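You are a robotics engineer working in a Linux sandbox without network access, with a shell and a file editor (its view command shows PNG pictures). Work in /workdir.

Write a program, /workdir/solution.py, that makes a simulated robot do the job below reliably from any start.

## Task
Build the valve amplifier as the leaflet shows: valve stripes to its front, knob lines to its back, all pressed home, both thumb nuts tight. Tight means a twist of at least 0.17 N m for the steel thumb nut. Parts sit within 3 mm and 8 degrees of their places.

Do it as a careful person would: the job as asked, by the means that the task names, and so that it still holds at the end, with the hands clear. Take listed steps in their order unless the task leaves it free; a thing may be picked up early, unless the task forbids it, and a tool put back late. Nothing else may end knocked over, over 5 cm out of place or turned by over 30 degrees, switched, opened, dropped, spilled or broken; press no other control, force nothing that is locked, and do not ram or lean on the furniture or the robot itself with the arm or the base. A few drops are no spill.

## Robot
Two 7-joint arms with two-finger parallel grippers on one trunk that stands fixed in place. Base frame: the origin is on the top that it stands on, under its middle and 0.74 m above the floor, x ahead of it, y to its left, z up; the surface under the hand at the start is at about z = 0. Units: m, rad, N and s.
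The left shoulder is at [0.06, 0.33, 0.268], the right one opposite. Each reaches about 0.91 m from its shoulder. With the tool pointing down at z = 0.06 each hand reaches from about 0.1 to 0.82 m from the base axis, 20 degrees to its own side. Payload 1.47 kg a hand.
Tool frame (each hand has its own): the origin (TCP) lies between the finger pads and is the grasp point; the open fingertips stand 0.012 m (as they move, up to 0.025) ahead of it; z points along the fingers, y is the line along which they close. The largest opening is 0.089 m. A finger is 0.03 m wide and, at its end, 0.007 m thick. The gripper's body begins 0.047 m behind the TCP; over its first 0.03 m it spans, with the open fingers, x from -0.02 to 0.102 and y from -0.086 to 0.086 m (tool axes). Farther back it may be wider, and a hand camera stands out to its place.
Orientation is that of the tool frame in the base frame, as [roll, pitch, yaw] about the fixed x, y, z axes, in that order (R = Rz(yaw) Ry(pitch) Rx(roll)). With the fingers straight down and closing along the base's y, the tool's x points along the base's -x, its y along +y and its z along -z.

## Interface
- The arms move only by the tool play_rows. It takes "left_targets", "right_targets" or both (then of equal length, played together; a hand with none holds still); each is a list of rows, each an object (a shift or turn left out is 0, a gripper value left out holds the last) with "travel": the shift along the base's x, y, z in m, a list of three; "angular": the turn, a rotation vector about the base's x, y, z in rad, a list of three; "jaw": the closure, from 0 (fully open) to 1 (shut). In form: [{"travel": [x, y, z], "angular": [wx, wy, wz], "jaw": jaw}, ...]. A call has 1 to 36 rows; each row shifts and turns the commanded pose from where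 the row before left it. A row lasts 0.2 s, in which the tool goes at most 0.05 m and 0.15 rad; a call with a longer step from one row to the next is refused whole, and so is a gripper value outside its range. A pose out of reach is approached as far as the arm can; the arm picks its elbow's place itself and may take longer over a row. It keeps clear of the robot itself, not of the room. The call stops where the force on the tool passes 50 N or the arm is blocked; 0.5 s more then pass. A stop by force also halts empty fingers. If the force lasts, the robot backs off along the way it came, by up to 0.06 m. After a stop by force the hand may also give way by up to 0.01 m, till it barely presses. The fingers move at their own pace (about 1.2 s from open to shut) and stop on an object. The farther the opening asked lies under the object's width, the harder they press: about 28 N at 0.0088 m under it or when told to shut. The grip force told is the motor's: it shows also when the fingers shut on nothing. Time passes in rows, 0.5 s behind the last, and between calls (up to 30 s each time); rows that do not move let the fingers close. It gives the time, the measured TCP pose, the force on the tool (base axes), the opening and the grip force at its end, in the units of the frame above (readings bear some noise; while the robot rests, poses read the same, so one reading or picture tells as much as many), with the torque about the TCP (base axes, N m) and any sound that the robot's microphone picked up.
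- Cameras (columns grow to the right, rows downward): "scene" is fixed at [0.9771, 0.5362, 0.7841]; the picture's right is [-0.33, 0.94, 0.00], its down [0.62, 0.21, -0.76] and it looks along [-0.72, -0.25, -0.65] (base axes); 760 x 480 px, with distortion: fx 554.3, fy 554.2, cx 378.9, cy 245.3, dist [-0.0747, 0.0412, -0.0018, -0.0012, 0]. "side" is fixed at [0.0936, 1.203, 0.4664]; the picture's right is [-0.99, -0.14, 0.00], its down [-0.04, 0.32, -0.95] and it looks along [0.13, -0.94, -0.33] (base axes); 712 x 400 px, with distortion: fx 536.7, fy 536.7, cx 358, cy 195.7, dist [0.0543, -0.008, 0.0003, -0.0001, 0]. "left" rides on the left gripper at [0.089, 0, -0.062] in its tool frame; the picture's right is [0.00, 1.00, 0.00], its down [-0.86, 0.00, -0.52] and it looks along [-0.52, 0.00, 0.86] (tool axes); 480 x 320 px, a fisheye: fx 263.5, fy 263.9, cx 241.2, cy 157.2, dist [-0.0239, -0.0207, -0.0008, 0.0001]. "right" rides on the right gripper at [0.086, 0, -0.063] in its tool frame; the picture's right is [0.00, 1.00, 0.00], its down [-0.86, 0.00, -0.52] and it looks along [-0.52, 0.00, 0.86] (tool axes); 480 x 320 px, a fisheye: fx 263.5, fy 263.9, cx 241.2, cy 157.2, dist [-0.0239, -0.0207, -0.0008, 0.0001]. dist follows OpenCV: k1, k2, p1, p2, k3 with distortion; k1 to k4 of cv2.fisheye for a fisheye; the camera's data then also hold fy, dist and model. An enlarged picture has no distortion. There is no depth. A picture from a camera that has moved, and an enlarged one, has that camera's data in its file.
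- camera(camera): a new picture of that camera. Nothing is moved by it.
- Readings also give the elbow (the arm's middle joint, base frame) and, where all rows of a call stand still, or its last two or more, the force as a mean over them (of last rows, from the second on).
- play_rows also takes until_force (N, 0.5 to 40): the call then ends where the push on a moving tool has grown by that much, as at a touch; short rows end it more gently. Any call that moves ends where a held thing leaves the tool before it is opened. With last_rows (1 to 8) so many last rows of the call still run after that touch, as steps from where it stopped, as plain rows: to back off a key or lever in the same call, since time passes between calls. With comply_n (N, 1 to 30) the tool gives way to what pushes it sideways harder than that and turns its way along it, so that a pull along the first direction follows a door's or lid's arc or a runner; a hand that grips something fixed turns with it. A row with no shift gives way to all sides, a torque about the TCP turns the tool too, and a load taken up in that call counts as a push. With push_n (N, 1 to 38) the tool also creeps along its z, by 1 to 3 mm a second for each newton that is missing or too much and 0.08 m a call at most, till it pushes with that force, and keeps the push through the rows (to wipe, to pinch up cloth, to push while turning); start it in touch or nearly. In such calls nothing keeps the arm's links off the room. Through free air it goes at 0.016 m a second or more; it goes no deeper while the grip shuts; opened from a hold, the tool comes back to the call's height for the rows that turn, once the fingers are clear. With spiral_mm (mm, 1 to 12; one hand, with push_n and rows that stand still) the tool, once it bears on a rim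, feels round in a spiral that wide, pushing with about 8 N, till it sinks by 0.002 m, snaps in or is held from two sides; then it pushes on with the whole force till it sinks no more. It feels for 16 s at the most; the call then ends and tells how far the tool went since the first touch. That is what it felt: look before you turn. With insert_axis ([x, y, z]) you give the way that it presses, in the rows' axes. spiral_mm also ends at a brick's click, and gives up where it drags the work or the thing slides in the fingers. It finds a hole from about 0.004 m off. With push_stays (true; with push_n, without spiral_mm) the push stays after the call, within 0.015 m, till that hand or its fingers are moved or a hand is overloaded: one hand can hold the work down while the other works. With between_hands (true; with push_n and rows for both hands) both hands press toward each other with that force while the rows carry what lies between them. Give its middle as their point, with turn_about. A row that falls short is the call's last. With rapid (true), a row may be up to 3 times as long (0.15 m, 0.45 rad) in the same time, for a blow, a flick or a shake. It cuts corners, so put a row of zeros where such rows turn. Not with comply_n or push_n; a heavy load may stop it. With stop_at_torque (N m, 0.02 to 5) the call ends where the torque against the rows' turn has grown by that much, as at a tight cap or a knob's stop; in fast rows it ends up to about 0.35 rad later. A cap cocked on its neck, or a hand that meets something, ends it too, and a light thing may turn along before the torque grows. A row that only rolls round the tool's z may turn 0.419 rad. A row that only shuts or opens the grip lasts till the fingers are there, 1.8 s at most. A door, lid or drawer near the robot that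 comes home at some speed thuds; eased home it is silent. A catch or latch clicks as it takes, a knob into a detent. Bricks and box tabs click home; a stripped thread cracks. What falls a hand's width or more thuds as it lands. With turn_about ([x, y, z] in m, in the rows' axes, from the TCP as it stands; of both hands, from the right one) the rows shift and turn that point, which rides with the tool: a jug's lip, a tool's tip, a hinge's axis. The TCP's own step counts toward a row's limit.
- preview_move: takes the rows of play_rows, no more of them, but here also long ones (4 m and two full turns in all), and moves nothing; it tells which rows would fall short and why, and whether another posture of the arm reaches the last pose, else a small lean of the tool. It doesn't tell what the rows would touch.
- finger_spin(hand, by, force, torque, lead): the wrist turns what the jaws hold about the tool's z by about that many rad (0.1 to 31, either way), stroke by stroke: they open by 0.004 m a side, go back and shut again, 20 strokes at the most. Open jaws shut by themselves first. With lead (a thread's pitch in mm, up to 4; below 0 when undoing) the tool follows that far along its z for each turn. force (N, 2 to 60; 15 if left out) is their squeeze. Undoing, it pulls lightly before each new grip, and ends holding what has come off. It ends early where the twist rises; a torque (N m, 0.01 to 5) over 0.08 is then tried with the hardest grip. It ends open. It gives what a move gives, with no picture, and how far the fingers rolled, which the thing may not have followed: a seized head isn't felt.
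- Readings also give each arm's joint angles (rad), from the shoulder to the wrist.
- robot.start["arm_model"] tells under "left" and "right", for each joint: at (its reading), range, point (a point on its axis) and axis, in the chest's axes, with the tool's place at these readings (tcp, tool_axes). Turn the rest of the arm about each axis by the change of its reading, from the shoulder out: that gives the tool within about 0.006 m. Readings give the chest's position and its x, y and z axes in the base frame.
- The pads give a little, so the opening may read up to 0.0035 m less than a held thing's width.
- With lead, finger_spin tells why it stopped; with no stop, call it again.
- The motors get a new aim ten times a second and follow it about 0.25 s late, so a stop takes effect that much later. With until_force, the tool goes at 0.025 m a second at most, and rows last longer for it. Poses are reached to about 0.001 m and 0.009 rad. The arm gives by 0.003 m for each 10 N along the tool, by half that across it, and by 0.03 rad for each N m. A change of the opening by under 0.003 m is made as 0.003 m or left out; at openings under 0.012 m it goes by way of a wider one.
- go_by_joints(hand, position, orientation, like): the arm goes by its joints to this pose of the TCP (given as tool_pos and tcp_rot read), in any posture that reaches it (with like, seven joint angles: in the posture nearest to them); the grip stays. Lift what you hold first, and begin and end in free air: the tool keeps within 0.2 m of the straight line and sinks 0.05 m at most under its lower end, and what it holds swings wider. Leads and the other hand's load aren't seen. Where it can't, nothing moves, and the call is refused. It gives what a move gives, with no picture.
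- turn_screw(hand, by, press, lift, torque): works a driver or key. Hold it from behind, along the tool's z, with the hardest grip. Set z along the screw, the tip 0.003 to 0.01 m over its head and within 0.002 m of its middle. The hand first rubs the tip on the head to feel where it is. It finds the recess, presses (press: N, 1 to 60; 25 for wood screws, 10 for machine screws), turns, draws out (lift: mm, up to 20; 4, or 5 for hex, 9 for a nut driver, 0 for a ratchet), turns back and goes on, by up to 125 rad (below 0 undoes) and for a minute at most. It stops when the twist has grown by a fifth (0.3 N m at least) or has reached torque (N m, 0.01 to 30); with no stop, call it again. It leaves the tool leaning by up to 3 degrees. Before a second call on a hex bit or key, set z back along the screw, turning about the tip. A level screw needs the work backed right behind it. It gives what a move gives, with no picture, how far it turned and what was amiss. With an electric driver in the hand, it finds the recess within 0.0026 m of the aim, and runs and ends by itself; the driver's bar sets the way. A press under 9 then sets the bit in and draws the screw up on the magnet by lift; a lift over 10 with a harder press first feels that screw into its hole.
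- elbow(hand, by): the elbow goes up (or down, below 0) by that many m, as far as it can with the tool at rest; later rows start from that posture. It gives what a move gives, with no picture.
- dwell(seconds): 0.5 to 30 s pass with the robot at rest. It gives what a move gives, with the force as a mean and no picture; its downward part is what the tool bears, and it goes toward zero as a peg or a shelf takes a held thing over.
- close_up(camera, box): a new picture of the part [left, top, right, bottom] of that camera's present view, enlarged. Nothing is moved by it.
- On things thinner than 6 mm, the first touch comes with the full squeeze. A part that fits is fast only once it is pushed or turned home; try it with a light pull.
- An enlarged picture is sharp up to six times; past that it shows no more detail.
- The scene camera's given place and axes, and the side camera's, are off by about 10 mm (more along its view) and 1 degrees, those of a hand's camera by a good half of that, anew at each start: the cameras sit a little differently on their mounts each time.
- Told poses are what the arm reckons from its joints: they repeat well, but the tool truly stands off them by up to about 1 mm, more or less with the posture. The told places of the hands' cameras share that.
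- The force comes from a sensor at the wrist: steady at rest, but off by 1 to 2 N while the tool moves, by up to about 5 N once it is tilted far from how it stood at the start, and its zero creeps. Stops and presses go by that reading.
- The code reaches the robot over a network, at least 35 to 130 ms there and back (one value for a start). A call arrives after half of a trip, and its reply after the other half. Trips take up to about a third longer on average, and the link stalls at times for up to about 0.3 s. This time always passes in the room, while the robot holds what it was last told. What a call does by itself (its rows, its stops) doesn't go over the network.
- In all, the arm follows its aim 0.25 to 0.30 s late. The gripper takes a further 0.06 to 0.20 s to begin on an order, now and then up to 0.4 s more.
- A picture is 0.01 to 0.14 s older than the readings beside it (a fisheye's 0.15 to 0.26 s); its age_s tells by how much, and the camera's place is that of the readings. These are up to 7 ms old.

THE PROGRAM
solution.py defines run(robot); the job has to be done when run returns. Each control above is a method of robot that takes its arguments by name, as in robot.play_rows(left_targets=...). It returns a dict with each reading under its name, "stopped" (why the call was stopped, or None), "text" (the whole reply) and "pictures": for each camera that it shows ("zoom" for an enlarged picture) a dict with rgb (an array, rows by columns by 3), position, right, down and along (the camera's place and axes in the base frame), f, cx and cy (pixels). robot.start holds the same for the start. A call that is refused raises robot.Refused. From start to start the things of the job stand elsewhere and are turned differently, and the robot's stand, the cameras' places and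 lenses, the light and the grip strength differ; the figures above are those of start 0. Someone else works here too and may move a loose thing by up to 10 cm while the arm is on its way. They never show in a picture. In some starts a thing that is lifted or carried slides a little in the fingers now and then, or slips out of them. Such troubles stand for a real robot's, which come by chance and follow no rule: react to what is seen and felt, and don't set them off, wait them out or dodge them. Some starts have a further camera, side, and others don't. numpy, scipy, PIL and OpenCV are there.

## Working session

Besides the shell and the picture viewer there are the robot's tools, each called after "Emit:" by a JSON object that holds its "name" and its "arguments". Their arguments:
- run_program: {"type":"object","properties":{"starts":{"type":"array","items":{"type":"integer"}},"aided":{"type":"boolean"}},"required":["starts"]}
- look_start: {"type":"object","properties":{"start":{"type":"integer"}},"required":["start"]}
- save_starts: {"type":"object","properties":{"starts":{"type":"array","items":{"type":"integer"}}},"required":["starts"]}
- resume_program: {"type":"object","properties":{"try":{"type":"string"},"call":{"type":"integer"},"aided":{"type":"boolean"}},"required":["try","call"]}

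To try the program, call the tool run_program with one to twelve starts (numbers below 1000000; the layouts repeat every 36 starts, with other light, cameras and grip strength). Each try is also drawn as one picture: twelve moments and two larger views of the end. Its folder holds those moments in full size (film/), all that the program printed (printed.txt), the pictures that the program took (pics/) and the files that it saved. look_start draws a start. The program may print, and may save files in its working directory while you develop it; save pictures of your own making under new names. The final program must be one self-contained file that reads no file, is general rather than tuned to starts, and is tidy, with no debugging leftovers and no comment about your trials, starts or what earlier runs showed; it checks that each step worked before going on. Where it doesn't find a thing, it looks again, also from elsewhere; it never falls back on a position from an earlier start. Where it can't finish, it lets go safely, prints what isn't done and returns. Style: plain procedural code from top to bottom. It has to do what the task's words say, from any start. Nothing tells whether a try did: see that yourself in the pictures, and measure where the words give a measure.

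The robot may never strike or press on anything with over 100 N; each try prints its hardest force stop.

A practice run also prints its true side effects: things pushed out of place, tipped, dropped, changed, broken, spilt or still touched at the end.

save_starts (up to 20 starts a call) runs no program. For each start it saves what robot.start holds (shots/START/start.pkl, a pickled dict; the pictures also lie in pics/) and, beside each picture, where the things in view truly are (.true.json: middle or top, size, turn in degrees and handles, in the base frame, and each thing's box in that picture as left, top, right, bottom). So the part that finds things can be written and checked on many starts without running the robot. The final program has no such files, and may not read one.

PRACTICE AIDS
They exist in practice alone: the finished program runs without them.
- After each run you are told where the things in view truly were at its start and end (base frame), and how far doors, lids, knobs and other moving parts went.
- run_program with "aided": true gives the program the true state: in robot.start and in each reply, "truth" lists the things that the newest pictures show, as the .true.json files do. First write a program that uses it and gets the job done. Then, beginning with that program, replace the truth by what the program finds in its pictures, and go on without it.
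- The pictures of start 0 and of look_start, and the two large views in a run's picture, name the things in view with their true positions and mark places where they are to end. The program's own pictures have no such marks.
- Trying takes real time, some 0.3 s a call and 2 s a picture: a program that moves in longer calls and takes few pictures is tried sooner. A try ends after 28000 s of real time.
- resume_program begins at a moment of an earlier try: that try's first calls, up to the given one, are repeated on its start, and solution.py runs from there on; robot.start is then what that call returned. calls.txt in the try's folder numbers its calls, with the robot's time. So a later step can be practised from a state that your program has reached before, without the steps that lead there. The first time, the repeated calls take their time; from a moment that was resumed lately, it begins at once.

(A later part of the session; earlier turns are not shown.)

```bash
cd /workdir && ls && wc -l src/*.py && cat build.sh && cat src/a_core.py
```

```text
ba.py
base.py
build.sh
data.py
e1.py
e2.py
e3.py
e4.py
e5.py
e6.py
e7.py
ed.py
ev.py
ex.pkl
feat.py
l1.py
l10.py
l11.py
l12.py
l13.py
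l14.py
l15.py
l16.py
l2.py
l3.py
l4.py
l5.py
l6.py
l7.py
l8.py
l9.py
learn.py
lint.py
log.txt
m1.pkl
m1.py
m2.pkl
m2.py
m3.py
m4.py
m5.py
m6.py
m6r.py
m7.py
mock.py
mont.py
n1.pkl
n2.pkl
off.py
old
p.sh
pics
pics.pkl
poses.pkl
prep.py
r1.py
r10.py
r11.py
r12.py
r13.py
r14.py
r15.py
r16.py
r17.py
r2.py
r3.py
r4.py
r5.py
r6.py
r7.py
r8.py
r9.py
runs
shots
solution.py
src
start0
t1.py
tab.py
trims.pkl
v
   589 src/a_core.py
   159 src/aided.py
   337 src/b_vision.py
   113 src/c_shapes.py
   346 src/d_find.py
    73 src/dev.py
   653 src/e_work.py
    58 src/models.py
     1 src/nospin.py
    42 src/probe1.py
  2371 total
#!/bin/sh
cd /workdir; cat src/a_core.py src/b_vision.py src/c_shapes.py src/d_find.py src/e_work.py "$@" > solution.py
"""Builds the valve amplifier in the leaflet's order, guided by the hand cameras and by touch."""
from itertools import product
from types import SimpleNamespace

import cv2
import numpy as np
from scipy.optimize import least_squares
from scipy.spatial.distance import cdist
from scipy.spatial.transform import Rotation

HANDS = ("left", "right")
UP = np.array([0.0, 0.0, 1.0])
OPEN = 0.0889
HIGH = 0.32  # a hand at this height is over everything
WRIST = 0.247  # from the TCP back to the wrist
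PAD = 0.018  # from the TCP on to where the pads bear on a part

# The chassis frame lies on the table under the middle socket, x along the sockets, y to the back.
# A part's frame lies in the middle of its foot, z along its axis, and ends parallel to the chassis.
DECK = 0.052
SOCKET_TOP = 0.065
SOCKETS = (-0.104, -0.052, 0.0, 0.052, 0.104)
FRONT_ROW = -0.062
DIALS = (-0.105, -0.052, 0.001)
PILOT = 0.078
POSTS = (-0.145, 0.145)
GUARD_TOP = 0.1575
POST_TOP = 0.169
TRANSFORMERS = (((-0.107, 0.046, DECK), (-0.033, 0.095, 0.105)), ((0.024, 0.046, DECK), (0.112, 0.095, 0.105)))
BOARD = 0.009
LEAFLET_SLOPE = 1.1

# height, radius: outer size; width: between the fingers; grip: the TCP's height over the foot;
# entry: how far over its seat the part first meets the chassis.
PARTS = {
    "knob": dict(height=0.018, radius=0.0135, width=0.0215, grip=0.029, entry=0.012),
    "cap": dict(height=0.018, radius=0.0105, width=0.0207, grip=0.0275, entry=0.010),
    "short": dict(height=0.074, radius=0.016, width=0.0281, grip=0.068, entry=0.013),
    "tall": dict(height=0.090, radius=0.016, width=0.0293, grip=0.078, entry=0.013),
    "fat": dict(height=0.096, radius=0.019, width=0.037, grip=0.078, entry=0.013),
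    "shield": dict(height=0.066, radius=0.0195, width=0.0384, grip=0.054, entry=0.076),
    "guard": dict(height=0.012, radius=0.022, width=0.0441, grip=0.019, entry=0.015),
    "nut": dict(height=0.017, radius=0.0125, width=0.0246, grip=0.029, entry=0.006),
}
VALVES = ("short", "tall", "fat")
MARKED = VALVES + ("knob",)
SNAPPING = MARKED + ("cap",)
ON_LEVEL_GROUND = ("knob", "cap", "shield")

STEPS = (
    ("GAIN knob", "knob", (DIALS[0], FRONT_ROW, 0.055)),
    ("TONE knob", "knob", (DIALS[1], FRONT_ROW, 0.055)),
    ("VOLUME knob", "knob", (DIALS[2], FRONT_ROW, 0.055)),
    ("lamp cap", "cap", (PILOT, FRONT_ROW, 0.055)),
    ("first short valve", "short", (SOCKETS[0], 0.0, 0.053)),
    ("second short valve", "short", (SOCKETS[1], 0.0, 0.053)),
    ("first shield", "shield", (SOCKETS[0], 0.0, DECK)),
    ("second shield", "shield", (SOCKETS[1], 0.0, DECK)),
    ("first tall valve", "tall", (SOCKETS[2], 0.0, 0.053)),
    ("second tall valve", "tall", (SOCKETS[3], 0.0, 0.053)),
    ("fat valve", "fat", (SOCKETS[4], 0.0, 0.053)),
    ("valve guard", "guard", (0.0, 0.0, 0.155)),
    ("left thumb nut", "nut", (POSTS[0], 0.0, 0.164)),
    ("right thumb nut", "nut", (POSTS[1], 0.0, 0.164)),
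)

S = SimpleNamespace()


class Setback(Exception):
    """A step did not go as planned and has to be begun again."""


# ---------------------------------------------------------------- geometry

def wrap(angle):
    return (angle + np.pi) % (2 * np.pi) - np.pi


def turn(vector):
    return Rotation.from_rotvec(vector).as_matrix()


def unit(v):
    return v / (np.linalg.norm(v, axis=-1, keepdims=True) + 1e-12)


def heading(v):
    return np.arctan2(v[1], v[0])


def compass(angle):
    return np.array([np.cos(angle), np.sin(angle), 0.0])


def orient(psi, lean=0.0):
    """Tool axes with the fingers down and the camera toward psi; a lean above 0 lifts the camera."""
    return turn(UP * psi) @ np.diag([1.0, -1.0, -1.0]) @ turn([0.0, lean, 0.0])


def thing(kind, p, R, **more):
    return dict(kind=kind, p=np.array(p, float), R=np.array(R, float), **more)


def place_of(frame, local):
    return frame["p"] + np.asarray(local) @ frame["R"].T


def local(frame, points):
    return (points - frame["p"]) @ frame["R"]


def middle(part):
    return place_of(part, UP * PARTS[part["kind"]]["height"] / 2) if part["kind"] in PARTS else part["p"]


def is_upright(part):
    return (abs(part["R"][2, 2]) if part["kind"] == "shield" else part["R"][2, 2]) > 0.97


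def stood_in_cup(part):
    return part["kind"] in VALVES and is_upright(part) and part["p"][2] < 0.03


def apart(a, b):
    return np.linalg.norm((a - b)[..., :2], axis=-1)


# ---------------------------------------------------------------- the arms

def begin(robot):
    S.robot, S.now = robot, robot.start
    S.arms = robot.start["arm_model"]
    S.chest = np.array(robot.start["chest position"])
    S.shoulder = {h: S.chest + S.arms[h]["point"][0] for h in HANDS}
    S.aim = {h: tool(h) for h in HANDS}
    S.lens, S.mount, S.trim = {}, {}, {}
    for hand in HANDS:
        picture = robot.start["pictures"][hand]
        p, R = tool(hand)
        S.lens[hand] = picture
        S.mount[hand] = ((picture["position"] - p) @ R, R.T @ axes_of(picture))
        S.trim[hand] = np.zeros(6)
    S.calibrated, S.parked = [], set()
    S.chassis = S.leaflet = None
    S.loose, S.fitted, S.vacated = [], [], []
    S.held = {h: None for h in HANDS}
    S.first_views, S.last_seen = {}, {}
    S.snapped = False


def act(control, **arguments):
    try:
        reply = getattr(S.robot, control)(**arguments)
    except S.robot.Refused as refusal:
        raise Setback(f"{control} was refused: {refusal}")
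    if "left_tool_pos" in reply:
        S.now = reply
    S.snapped |= any(line.startswith("heard") and "snap" in line for line in reply["text"].split("\n"))
    return reply


def tool(hand):
    return (np.array(S.now[hand + "_tool_pos"]),
            Rotation.from_euler("xyz", S.now[hand + "_tcp_rot"]).as_matrix())


def opening(hand):
    return S.now[hand + "_gripper_width"]


def upward_force(hand):
    return S.now[hand + "_wrist_force"][2]


def carried(hand):
    """The hand's load, in the base frame."""
    p, R = tool(hand)
    load = S.held[hand]
    return thing(load["kind"], p + R @ load["p"], R @ load["R"])


def side(hand):
    return 1.0 if hand == "left" else -1.0


def other(hand):
    return HANDS[1 - HANDS.index(hand)]


def bearing(hand, p):
    return heading(p - S.shoulder[hand])


def wrist_turn(hand, p, psi):
    return wrap(psi - bearing(hand, p))


def attitude(hand):
    """The present heading, counted on as the wrist is wound, and the present lean."""
    p, R = S.aim[hand]
    psi = heading(R[:, 1]) + np.pi / 2
    lean = np.arctan2(R[:, 2] @ compass(psi), -R[2, 2])
    wound = bearing(hand, p) + side(hand) * S.now[hand + "_joint angles"][6] * (not is_tilted(lean))
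    return wound + wrap(psi - wound), lean


def is_tilted(lean):
    return not -0.3 < lean < 0.5


def forward(hand, q):
    """The TCP, the tool's axes, the Jacobian and the joints' places at these joint angles."""
    arm = S.arms[hand]
    R, shift, axes, points = np.eye(3), S.chest, [], []
    for axis, point, change in zip(np.array(arm["axis"]), np.array(arm["point"]), q - arm["at"]):
        axes.append(R @ axis)
        points.append(R @ point + shift)
        joint = turn(axis * change)
        shift, R = shift + R @ (point - joint @ point), R @ joint
    p = R @ arm["tcp"] + shift
    jacobian = np.vstack([np.cross(axes, p - points).T, np.transpose(axes)])
    return p, R @ np.array(arm["tool_axes"]).T, jacobian, np.array(points)


def posture(hand, p, psi, lean):
    """Joint angles for a pose with the elbow up, and whether they reach it."""
    q = np.array([-side(hand) * bearing(hand, p), 0, 0, 1.5, 0, 1.5, side(hand) * wrist_turn(hand, p, psi)])
    low, high = np.array(S.arms[hand]["range"]).T
    goal = orient(psi, lean)
    for _ in range(40):
        at, R, jacobian, _ = forward(hand, q)
        miss = np.r_[p - at, Rotation.from_matrix(goal @ R.T).as_rotvec()]
        if np.linalg.norm(miss) < 1e-3:
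            return q, True
        jacobian[:, 2] *= 0.2
        step = jacobian.T @ np.linalg.solve(jacobian @ jacobian.T + 1e-4 * np.eye(6), miss) * [1, 1, 0.2, 1, 1, 1, 1]
        q = np.clip(q + step * min(1.0, 0.4 / abs(step).max()), low + 0.05, high - 0.05)
    return q, False


def play(hand, rows, **options):
    """Plays rows and keeps track of the commanded pose."""
    p, R = S.aim[hand]
    for row in rows:
        p, R = p + row.get("travel", 0.0), turn(row.get("angular", np.zeros(3))) @ R
    reply = act("play_rows", **{hand + "_targets": rows}, **options)
    at, axes = tool(hand)
    astray = np.linalg.norm(at - p) > 0.0025 or Rotation.from_matrix(axes @ R.T).magnitude() > 0.02
    S.aim[hand] = (at, axes) if reply["stopped"] or astray or "push_n" in options else (p, R)
    return reply


def closure(width):
    return float(np.clip(1 - width / OPEN, 0, 1))


def set_fingers(hand, width):
    return play(hand, [{"jaw": closure(width)}])


def rest(hand, rows=2):
    return play(hand, [{}] * rows)


def poses_between(hand, start, goals, pace):
    """Poses, one a row, from start through the goals (p, psi, lean), easing in and out of each leg."""
    p0, psi0, lean0 = start
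    poses = []
    for p, psi, lean in goals:
        psi = bearing(hand, p) + wrist_turn(hand, p, psi)
        span = max(np.linalg.norm(p - p0) / pace, np.hypot(psi - psi0, lean - lean0) / 0.14)
        count = int(np.ceil(span + min(span, 1.0)))
        steps = np.minimum(np.minimum(np.arange(count) + 1, count - np.arange(count)), 2)
        for s in np.cumsum(steps) / max(steps.sum(), 1):
            poses.append((p0 + s * (p - p0), psi0 + s * (psi - psi0), lean0 + s * (lean - lean0)))
        p0, psi0, lean0 = p, psi, lean
    return poses


def rows_through(hand, poses):
    p0, R0 = S.aim[hand]
    rows = []
    for p, psi, lean in poses:
        R = orient(psi, lean)
        angular = Rotation.from_matrix(R @ R0.T).as_rotvec()
        parts = int(max(np.linalg.norm(p - p0) / 0.0499, np.linalg.norm(angular) / 0.1499)) + 1
        rows += [{"travel": ((p - p0) / parts).tolist(), "angular": (angular / parts).tolist()}] * parts
        p0, R0 = p, R
    return rows


def move(hand, goals, pace=0.045, width=None, settle=True):
    """Moves along straight legs and makes sure of the arrival."""
    S.parked.discard(hand)
    p, psi, lean = goals[-1]
    for _ in range(2):
        rows = rows_through(hand, poses_between(hand, (S.aim[hand][0], *attitude(hand)), goals, pace))
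        rows += [{}] * (2 if settle or not rows else 0)
        if width is not None:
            rows[0] = dict(rows[0], jaw=closure(width))
        for first in range(0, len(rows), 36):
            reply = play(hand, rows[first:first + 36])
            if reply["stopped"] or "out of reach" in reply["text"]:
                raise Setback(f"the {hand} hand could not go on: {reply['stopped'] or 'out of reach'}")
        at, R = tool(hand)
        if np.linalg.norm(at - p) < 0.003 and Rotation.from_matrix(R @ orient(psi, lean).T).magnitude() < 0.03:
            return
        goals = goals[-1:]
    raise Setback(f"the {hand} hand fell short")


def rise(hand, height, pace=0.045):
    gap = height - S.aim[hand][0][2]
    if gap > 0.001:
        count = min(int(gap / pace) + 1, 36)
        if play(hand, [{"travel": [0.0, 0.0, float(gap / count)]}] * count)["stopped"]:
            raise Setback(f"the {hand} hand could not rise: {S.now['stopped']}")


def feel_along(hand, shift, force=3.0, step=0.002):
    """Moves until it touches something; tells whether it did."""
    count = int(np.clip(np.ceil(np.linalg.norm(shift) / step), 1, 36))
    return bool(play(hand, [{"travel": (shift / count).tolist()}] * count, until_force=force)["stopped"])


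def swing(hand, p, psi, lean=0.0):
    """Goes high above the table by the joints, which also sets the elbow upright."""
    rise(hand, HIGH - 0.02)
    act("go_by_joints", hand=hand, position=[float(v) for v in p], like=posture(hand, p, psi, lean)[0].tolist(),
        orientation=Rotation.from_matrix(orient(psi, lean)).as_euler("xyz").tolist())
    S.aim[hand] = tool(hand)
    S.parked.discard(hand)


def park(hand):
    if hand not in S.parked:
        azimuth = side(hand) * 1.45
        swing(hand, S.shoulder[hand] + 0.4 * compass(azimuth) + 0.06 * UP, azimuth)
        S.parked.add(hand)


def take_turn(hand):
    """Only one arm is over the work at a time."""
    park(other(hand))


# ---------------------------------------------------------------- keeping clear

def hand_boxes(width):
    """The gripper as boxes (low and high corners) in the tool frame, for y above 0."""
    tip = fingertip(width)
    w = width / 2
    knuckle = np.interp(width, [0, 0.029, 0.049, OPEN], [0.050, 0.065, 0.073, 0.086])
    return np.array([
        [[-0.016, w, tip - 0.040], [0.016, w + 0.007, tip]],
        [[-0.009, w, tip - 0.045], [0.009, w + 0.014, tip - 0.009]],
        [[-0.015, w, tip - 0.065], [0.015, w + 0.021, tip - 0.040]],
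        [[-0.009, 0, tip - 0.090], [0.009, (w + 0.021 + knuckle) / 2, tip - 0.050]],
        [[-0.009, 0, tip - 0.110], [0.009, knuckle, tip - 0.058]],
        [[-0.026, 0, -0.100], [0.028, 0.052, -0.042]],
        [[-0.038, 0, -0.200], [0.038, 0.054, -0.090]],
        [[-0.055, 0, -0.300], [0.055, 0.060, -0.160]],
        [[-0.056, 0, -0.125], [0.000, 0.018, -0.075]],
        [[0.070, 0, -0.105], [0.110, 0.016, -0.060]],
        [[0.030, 0, -0.125], [0.090, 0.008, -0.085]]])


def finger_boxes(width):
    boxes = hand_boxes(width)[:4]
    return np.vstack([boxes, np.sort(boxes * [1, -1, 1], axis=1)])


def fingertip(width):
    return np.interp(width, [0, 0.03, 0.05, 0.07, OPEN], [0.025, 0.0245, 0.0225, 0.0185, 0.012])


def block(low, high, step=0.006):
    """Points on the top and sides of a box."""
    axes = [np.linspace(a, b, int((b - a) / step) + 2) for a, b in zip(low, high)]
    points = np.stack(np.meshgrid(*axes), -1).reshape(-1, 3)
    return points[(points == high).any(1) | (points[:, :2] == low[:2]).any(1)]


def column(x, y, radius, low, high, step=0.006):
    """Points on an upright cylinder."""
    around = np.linspace(0, 2 * np.pi, max(8, int(7 * radius / step)), endpoint=False)
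    rings = [(radius, z) for z in np.linspace(low, high, int((high - low) / step) + 2)]
    rings += [(r, z) for r in np.arange(0, radius, 1.5 * step) for z in (low, high)]
    return np.vstack([np.c_[x + r * np.cos(around), y + r * np.sin(around), around * 0 + z] for r, z in rings])


def build_hulls():
    hulls = {kind: column(0, 0, part["radius"], 0, part["height"]) for kind, part in PARTS.items()}
    hulls["guard"] = np.vstack([block([-0.16, -0.022, 0], [0.16, 0.022, 0.0025])]
                               + [block([-0.13, y, 0], [0.13, y + 0.002, 0.012]) for y in (-0.022, 0.02)])
    hulls["chassis"] = np.vstack(
        [block([-0.16, -0.095, 0], [0.16, 0.095, DECK], 0.008),
         column(0.13, FRONT_ROW, 0.012, DECK, 0.078), column(PILOT, FRONT_ROW, 0.005, DECK, 0.065)]
        + [block(*box) for box in TRANSFORMERS]
        + [column(x, 0, 0.017, DECK, SOCKET_TOP) for x in SOCKETS]
        + [column(x, FRONT_ROW, 0.003, DECK, 0.066) for x in DIALS]
        + [column(x, 0, 0.006, DECK, 0.155, 0.004) for x in POSTS]
        + [column(x, 0, 0.003, 0.155, POST_TOP, 0.004) for x in POSTS])
    hulls["cup"] = column(0, 0, 0.0145, 0, 0.012)
    hulls["leaflet"] = block([-0.21, 0, -0.001], [0.21, 0.297, 0], 0.01)
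    hulls["shoulder"] = np.vstack([column(0, 0, 0.062, 0, 0.17, 0.01), column(0, 0, 0.07, 0.17, 0.34, 0.01)])
    return hulls


HULLS = build_hulls()
BOXES = {kind: np.array([[HULLS[kind].min(0), HULLS[kind].max(0)]]) * [0.9, 0.9, 1] for kind in PARTS}
BOXES["guard"] = np.array([[[-0.16, -0.022, 0], [0.16, 0.022, 0.002]]])
BOXES["leaflet"] = np.array([[[-0.21, 0, -0.17], [0.21, 0.297, -0.003]]])
BOXES["chassis"] = np.array([[[-0.159, -0.094, 0], [0.159, 0.094, 0.049]]] + [list(box) for box in TRANSFORMERS]
                            + [[[x - 0.006, -0.006, DECK], [x + 0.006, 0.006, 0.154]] for x in POSTS])


def known_things():
    return [t for t in (S.chassis, S.leaflet) if t] + S.loose + [seated(kind, seat) for _, kind, seat in S.fitted]


def obstacles(but=None):
    """Points on everything known to stand on the table, and where the fingers have met something unknown."""
    clouds = [place_of(t, HULLS[t["kind"]]) for t in known_things() if t is not but]
    clouds += [place_of(t, HULLS["cup"]) for t in S.vacated if stood_in_cup(t)]
    clouds += [point for t in S.loose for point in t.get("bumps", [])]
    posts = [HULLS["shoulder"] + np.r_[p[:2], 0] for p in (*S.shoulder.values(), S.chest)]
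    return np.vstack(clouds + posts).astype(np.float32)


def seated(kind, seat):
    return thing(kind, place_of(S.chassis, seat), S.chassis["R"])


def clearance(cloud, p, psi, lean, width, load=None):
    """The least gap between the cloud and the hand with its load; 0.03 m counts as plenty."""
    R = orient(psi, lean)
    local = (cloud[apart(cloud, p) < (0.2 if abs(lean) < 0.2 else 0.34)] - p) @ R
    local[:, 1] = abs(local[:, 1])
    boxes = hand_boxes(width)
    if load:
        hull = place_of(load, HULLS[load["kind"]])
        boxes = np.r_[boxes, [[hull.min(0), hull.max(0)]]]
    local = local[((local > boxes[:, 0].min(0) - 0.03) & (local < boxes[:, 1].max(0) + 0.03)).all(1)]
    boxes[:, 0, 1] = np.where(boxes[:, 0, 1] > 0, boxes[:, 0, 1], -1.0)
    beyond = np.maximum(boxes[:, None, 0] - local, local - boxes[:, None, 1])
    gaps = np.linalg.norm(np.maximum(beyond, 0), axis=2) + np.minimum(beyond.max(2), 0)
    return gaps.min(initial=0.03)


def travel(hand, p, psi, lean=0.0, width=None, but=None):
    """Goes up, across and down to a pose, no higher than it takes to clear everything."""
    take_turn(hand)
    load = S.held[hand]
    far = apart(S.aim[hand][0], p) > 0.04 or Rotation.from_matrix(S.aim[hand][1] @ orient(psi, lean).T).magnitude() > 0.7
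    slumped = load is None and abs(S.now[hand + "_joint angles"][2]) > 0.7
    if hand in S.parked or far and (slumped or is_tilted(lean) or is_tilted(attitude(hand)[1])):
        swing(hand, np.r_[p[:2], max(p[2], HIGH)], psi, lean)
    cloud = obstacles(but)
    here = S.aim[hand][0]
    now = attitude(hand)
    span = max(opening(hand), width or 0)
    over_valves = (0.12 + (PARTS[load["kind"]]["grip"] if load else 0.025)) * (apart(here, p) > 0.04)
    for height in np.arange(min(max(here[2], p[2], over_valves), 0.36), 0.37, 0.015):
        start, end = np.r_[here[:2], max(height, here[2])], np.r_[p[:2], max(height, p[2])]
        if here[2] > p[2] + 0.03 and height < here[2] + 0.001:
            end[2] = max((here[2] + p[2]) / 2, over_valves)
        poses = poses_between(hand, (start, *now), [(end, psi, lean)], 0.015)
        need = min(0.012, clearance(cloud, start, *now, span, load) - 0.001,
                   clearance(cloud, end, psi, lean, span, load) - 0.001)
        if all(clearance(cloud, *pose, span, load) >= max(need, 0.004) for pose in poses):
            break
    move(hand, [(start, *now), (end, psi, lean), (p, psi, lean)], width=width)


def strain(hand, p, psi, lean):
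    """How awkward a nearly upright pose is for an arm: 0 is easy, 1 is at its limit."""
    shoulder = S.shoulder[hand]
    wrist = p - WRIST * orient(psi, lean)[:, 2]
    out = apart(wrist, shoulder)
    farthest = 0.076 + np.sqrt(max(0.652 ** 2 - (wrist[2] + 0.05 - shoulder[2]) ** 2, 0))
    widest_turn = np.interp(apart(p, shoulder), [0.135, 0.16, 0.185, 0.21], [0.55, 1.05, 2.2, 2.9])
    return max(0.0, (out - farthest + 0.1) / 0.08, (0.22 - out) / 0.055,
               (abs(wrist_turn(hand, p, psi)) - widest_turn + 0.5) / 0.5,
               (0.33 - apart(p, S.shoulder[other(hand)])) / 0.08)


def awkwardness(hand, cloud, p, psi, lean, width):
    """A cost for a pose, from the arm's strain and from how near the hand comes to things."""
    effort = strain(hand, p, psi, lean)
    if effort > 1.5:
        return 100.0 + effort
    gap = clearance(cloud, p, psi, lean, width)
    return 2 * effort ** 2 + 10 * (effort > 1) + 300 * max(0, 0.012 - gap) + 20 * (gap < 0.001)


def tilted_awkwardness(hand, cloud, p, psi, lean, width):
    """The same for a hand at any lean, whose wrist and forearm may come low."""
    gap = clearance(cloud, p, psi, lean, width)
    if gap < 0.001:
        return 100.0
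    cost = 300 * max(0, 0.008 - gap)
    low, high = np.array(S.arms[hand]["range"]).T
    for height in (p[2], (p[2] + HIGH) / 2, HIGH):
        q, reached = posture(hand, np.r_[p[:2], height], psi, lean)
        if not reached:
            return 100.0
        joints = forward(hand, q)[3]
        links = np.vstack([np.linspace(joints[3], joints[4], 7)[2:], np.linspace(joints[5], joints[6], 3)])
        room = min(links[:, 2].min() - 0.03, cdist(links, cloud[::7]).min()) - 0.06
        slack = min((q - low).min(), (high - q).min(), abs(q[5]), q[3] - 0.5, apart(p, S.shoulder[other(hand)]))
        cost += 150 * max(0, 0.02 - room) + 8 * max(0, 0.35 - slack)
    return cost


def underside(lean, width):
    """How far the hand's lowest corner is over the TCP."""
    return (hand_boxes(width) * orient(0.0, lean)[2]).min(1).sum(1).min()


def lowest(part):
    return place_of(part, HULLS[part["kind"]])[:, 2].min()


# ---------------------------------------------------------------- the hand cameras

def axes_of(picture):
    return np.c_[picture["right"], picture["down"], picture["along"]]


def trimmed(p, R, trim):
    return p + R @ trim[:3], R @ turn(trim[3:])


def camera_at(hand, p, R):
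    """The hand's camera, as a picture without pixels, with the tool at this pose."""
    offset, axes = S.mount[hand]
    at, axes = trimmed(p + R @ offset, R @ axes, S.trim[hand])
    lens = S.lens[hand]
    return dict(at=at, axes=axes, f=lens["f"], fy=lens["fy"], cx=lens["cx"], cy=lens["cy"], dist=lens["dist"])


def project(view, points):
    d = (points - view["at"].astype(points.dtype)) @ view["axes"].astype(points.dtype)
    if view["dist"] is None:
        scale = 1 / np.maximum(d[..., 2], 1e-3)
    else:
        r = np.hypot(d[..., 0], d[..., 1]) + 1e-9
        t = np.arctan2(r, d[..., 2])
        k = [float(v) for v in view["dist"]]
        tt = np.minimum(t * t, 1.7)
        scale = t * (1 + tt * (k[0] + tt * (k[1] + tt * (k[2] + tt * k[3])))) / r
    return np.stack([view["f"] * scale * d[..., 0] + view["cx"], view["fy"] * scale * d[..., 1] + view["cy"]], -1)


def snapshot(hand, box=None):
    """A picture of the hand's camera, or of a part of its view."""
    if box is None:
        picture = act("camera", camera=hand)["pictures"][hand]
    else:
        picture = act("close_up", camera=hand, box=[int(v) for v in box])["pictures"]["zoom"]
    told = (np.array(picture["position"]), axes_of(picture))
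    at, axes = trimmed(*told, S.trim[hand])
    R = told[1] @ S.mount[hand][1].T
    frame = dict(p=told[0] - R @ S.mount[hand][0], R=R)
    return dict(at=at, axes=axes, told=told, hand=hand, rgb=picture["rgb"], cache={}, tool=frame,
                screens=[(frame, finger_boxes(opening(hand)))], f=float(picture["f"]),
                fy=float(picture.get("fy", picture["f"])), cx=float(picture["cx"]), cy=float(picture["cy"]),
                dist=picture["dist"] if box is None else None)


def zoom(hand, points, margin):
    """An enlarged picture that takes in the points and a margin round them."""
    view = camera_at(hand, *tool(hand))
    points = np.atleast_2d(points)
    uv = project(view, points)
    height, width = S.lens[hand]["rgb"].shape[:2]
    pad = view["f"] * margin / np.linalg.norm(points - view["at"], axis=1).min()
    half = np.clip(np.ptp(uv, axis=0).max() / 2 + pad, 36, height / 2 - 1)
    centre = np.clip((uv.min(0) + uv.max(0)) / 2, half, [width - half, height - half])
    return snapshot(hand, np.r_[centre - half, centre + half])


def viewpoint(hand, target, psi, lean, distance):
    """Where the TCP has to be for the camera to look at the target."""
    R = orient(psi, lean)
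    offset, axes = S.mount[hand]
    return target - R @ (axes[:, 2] * distance + offset)
```

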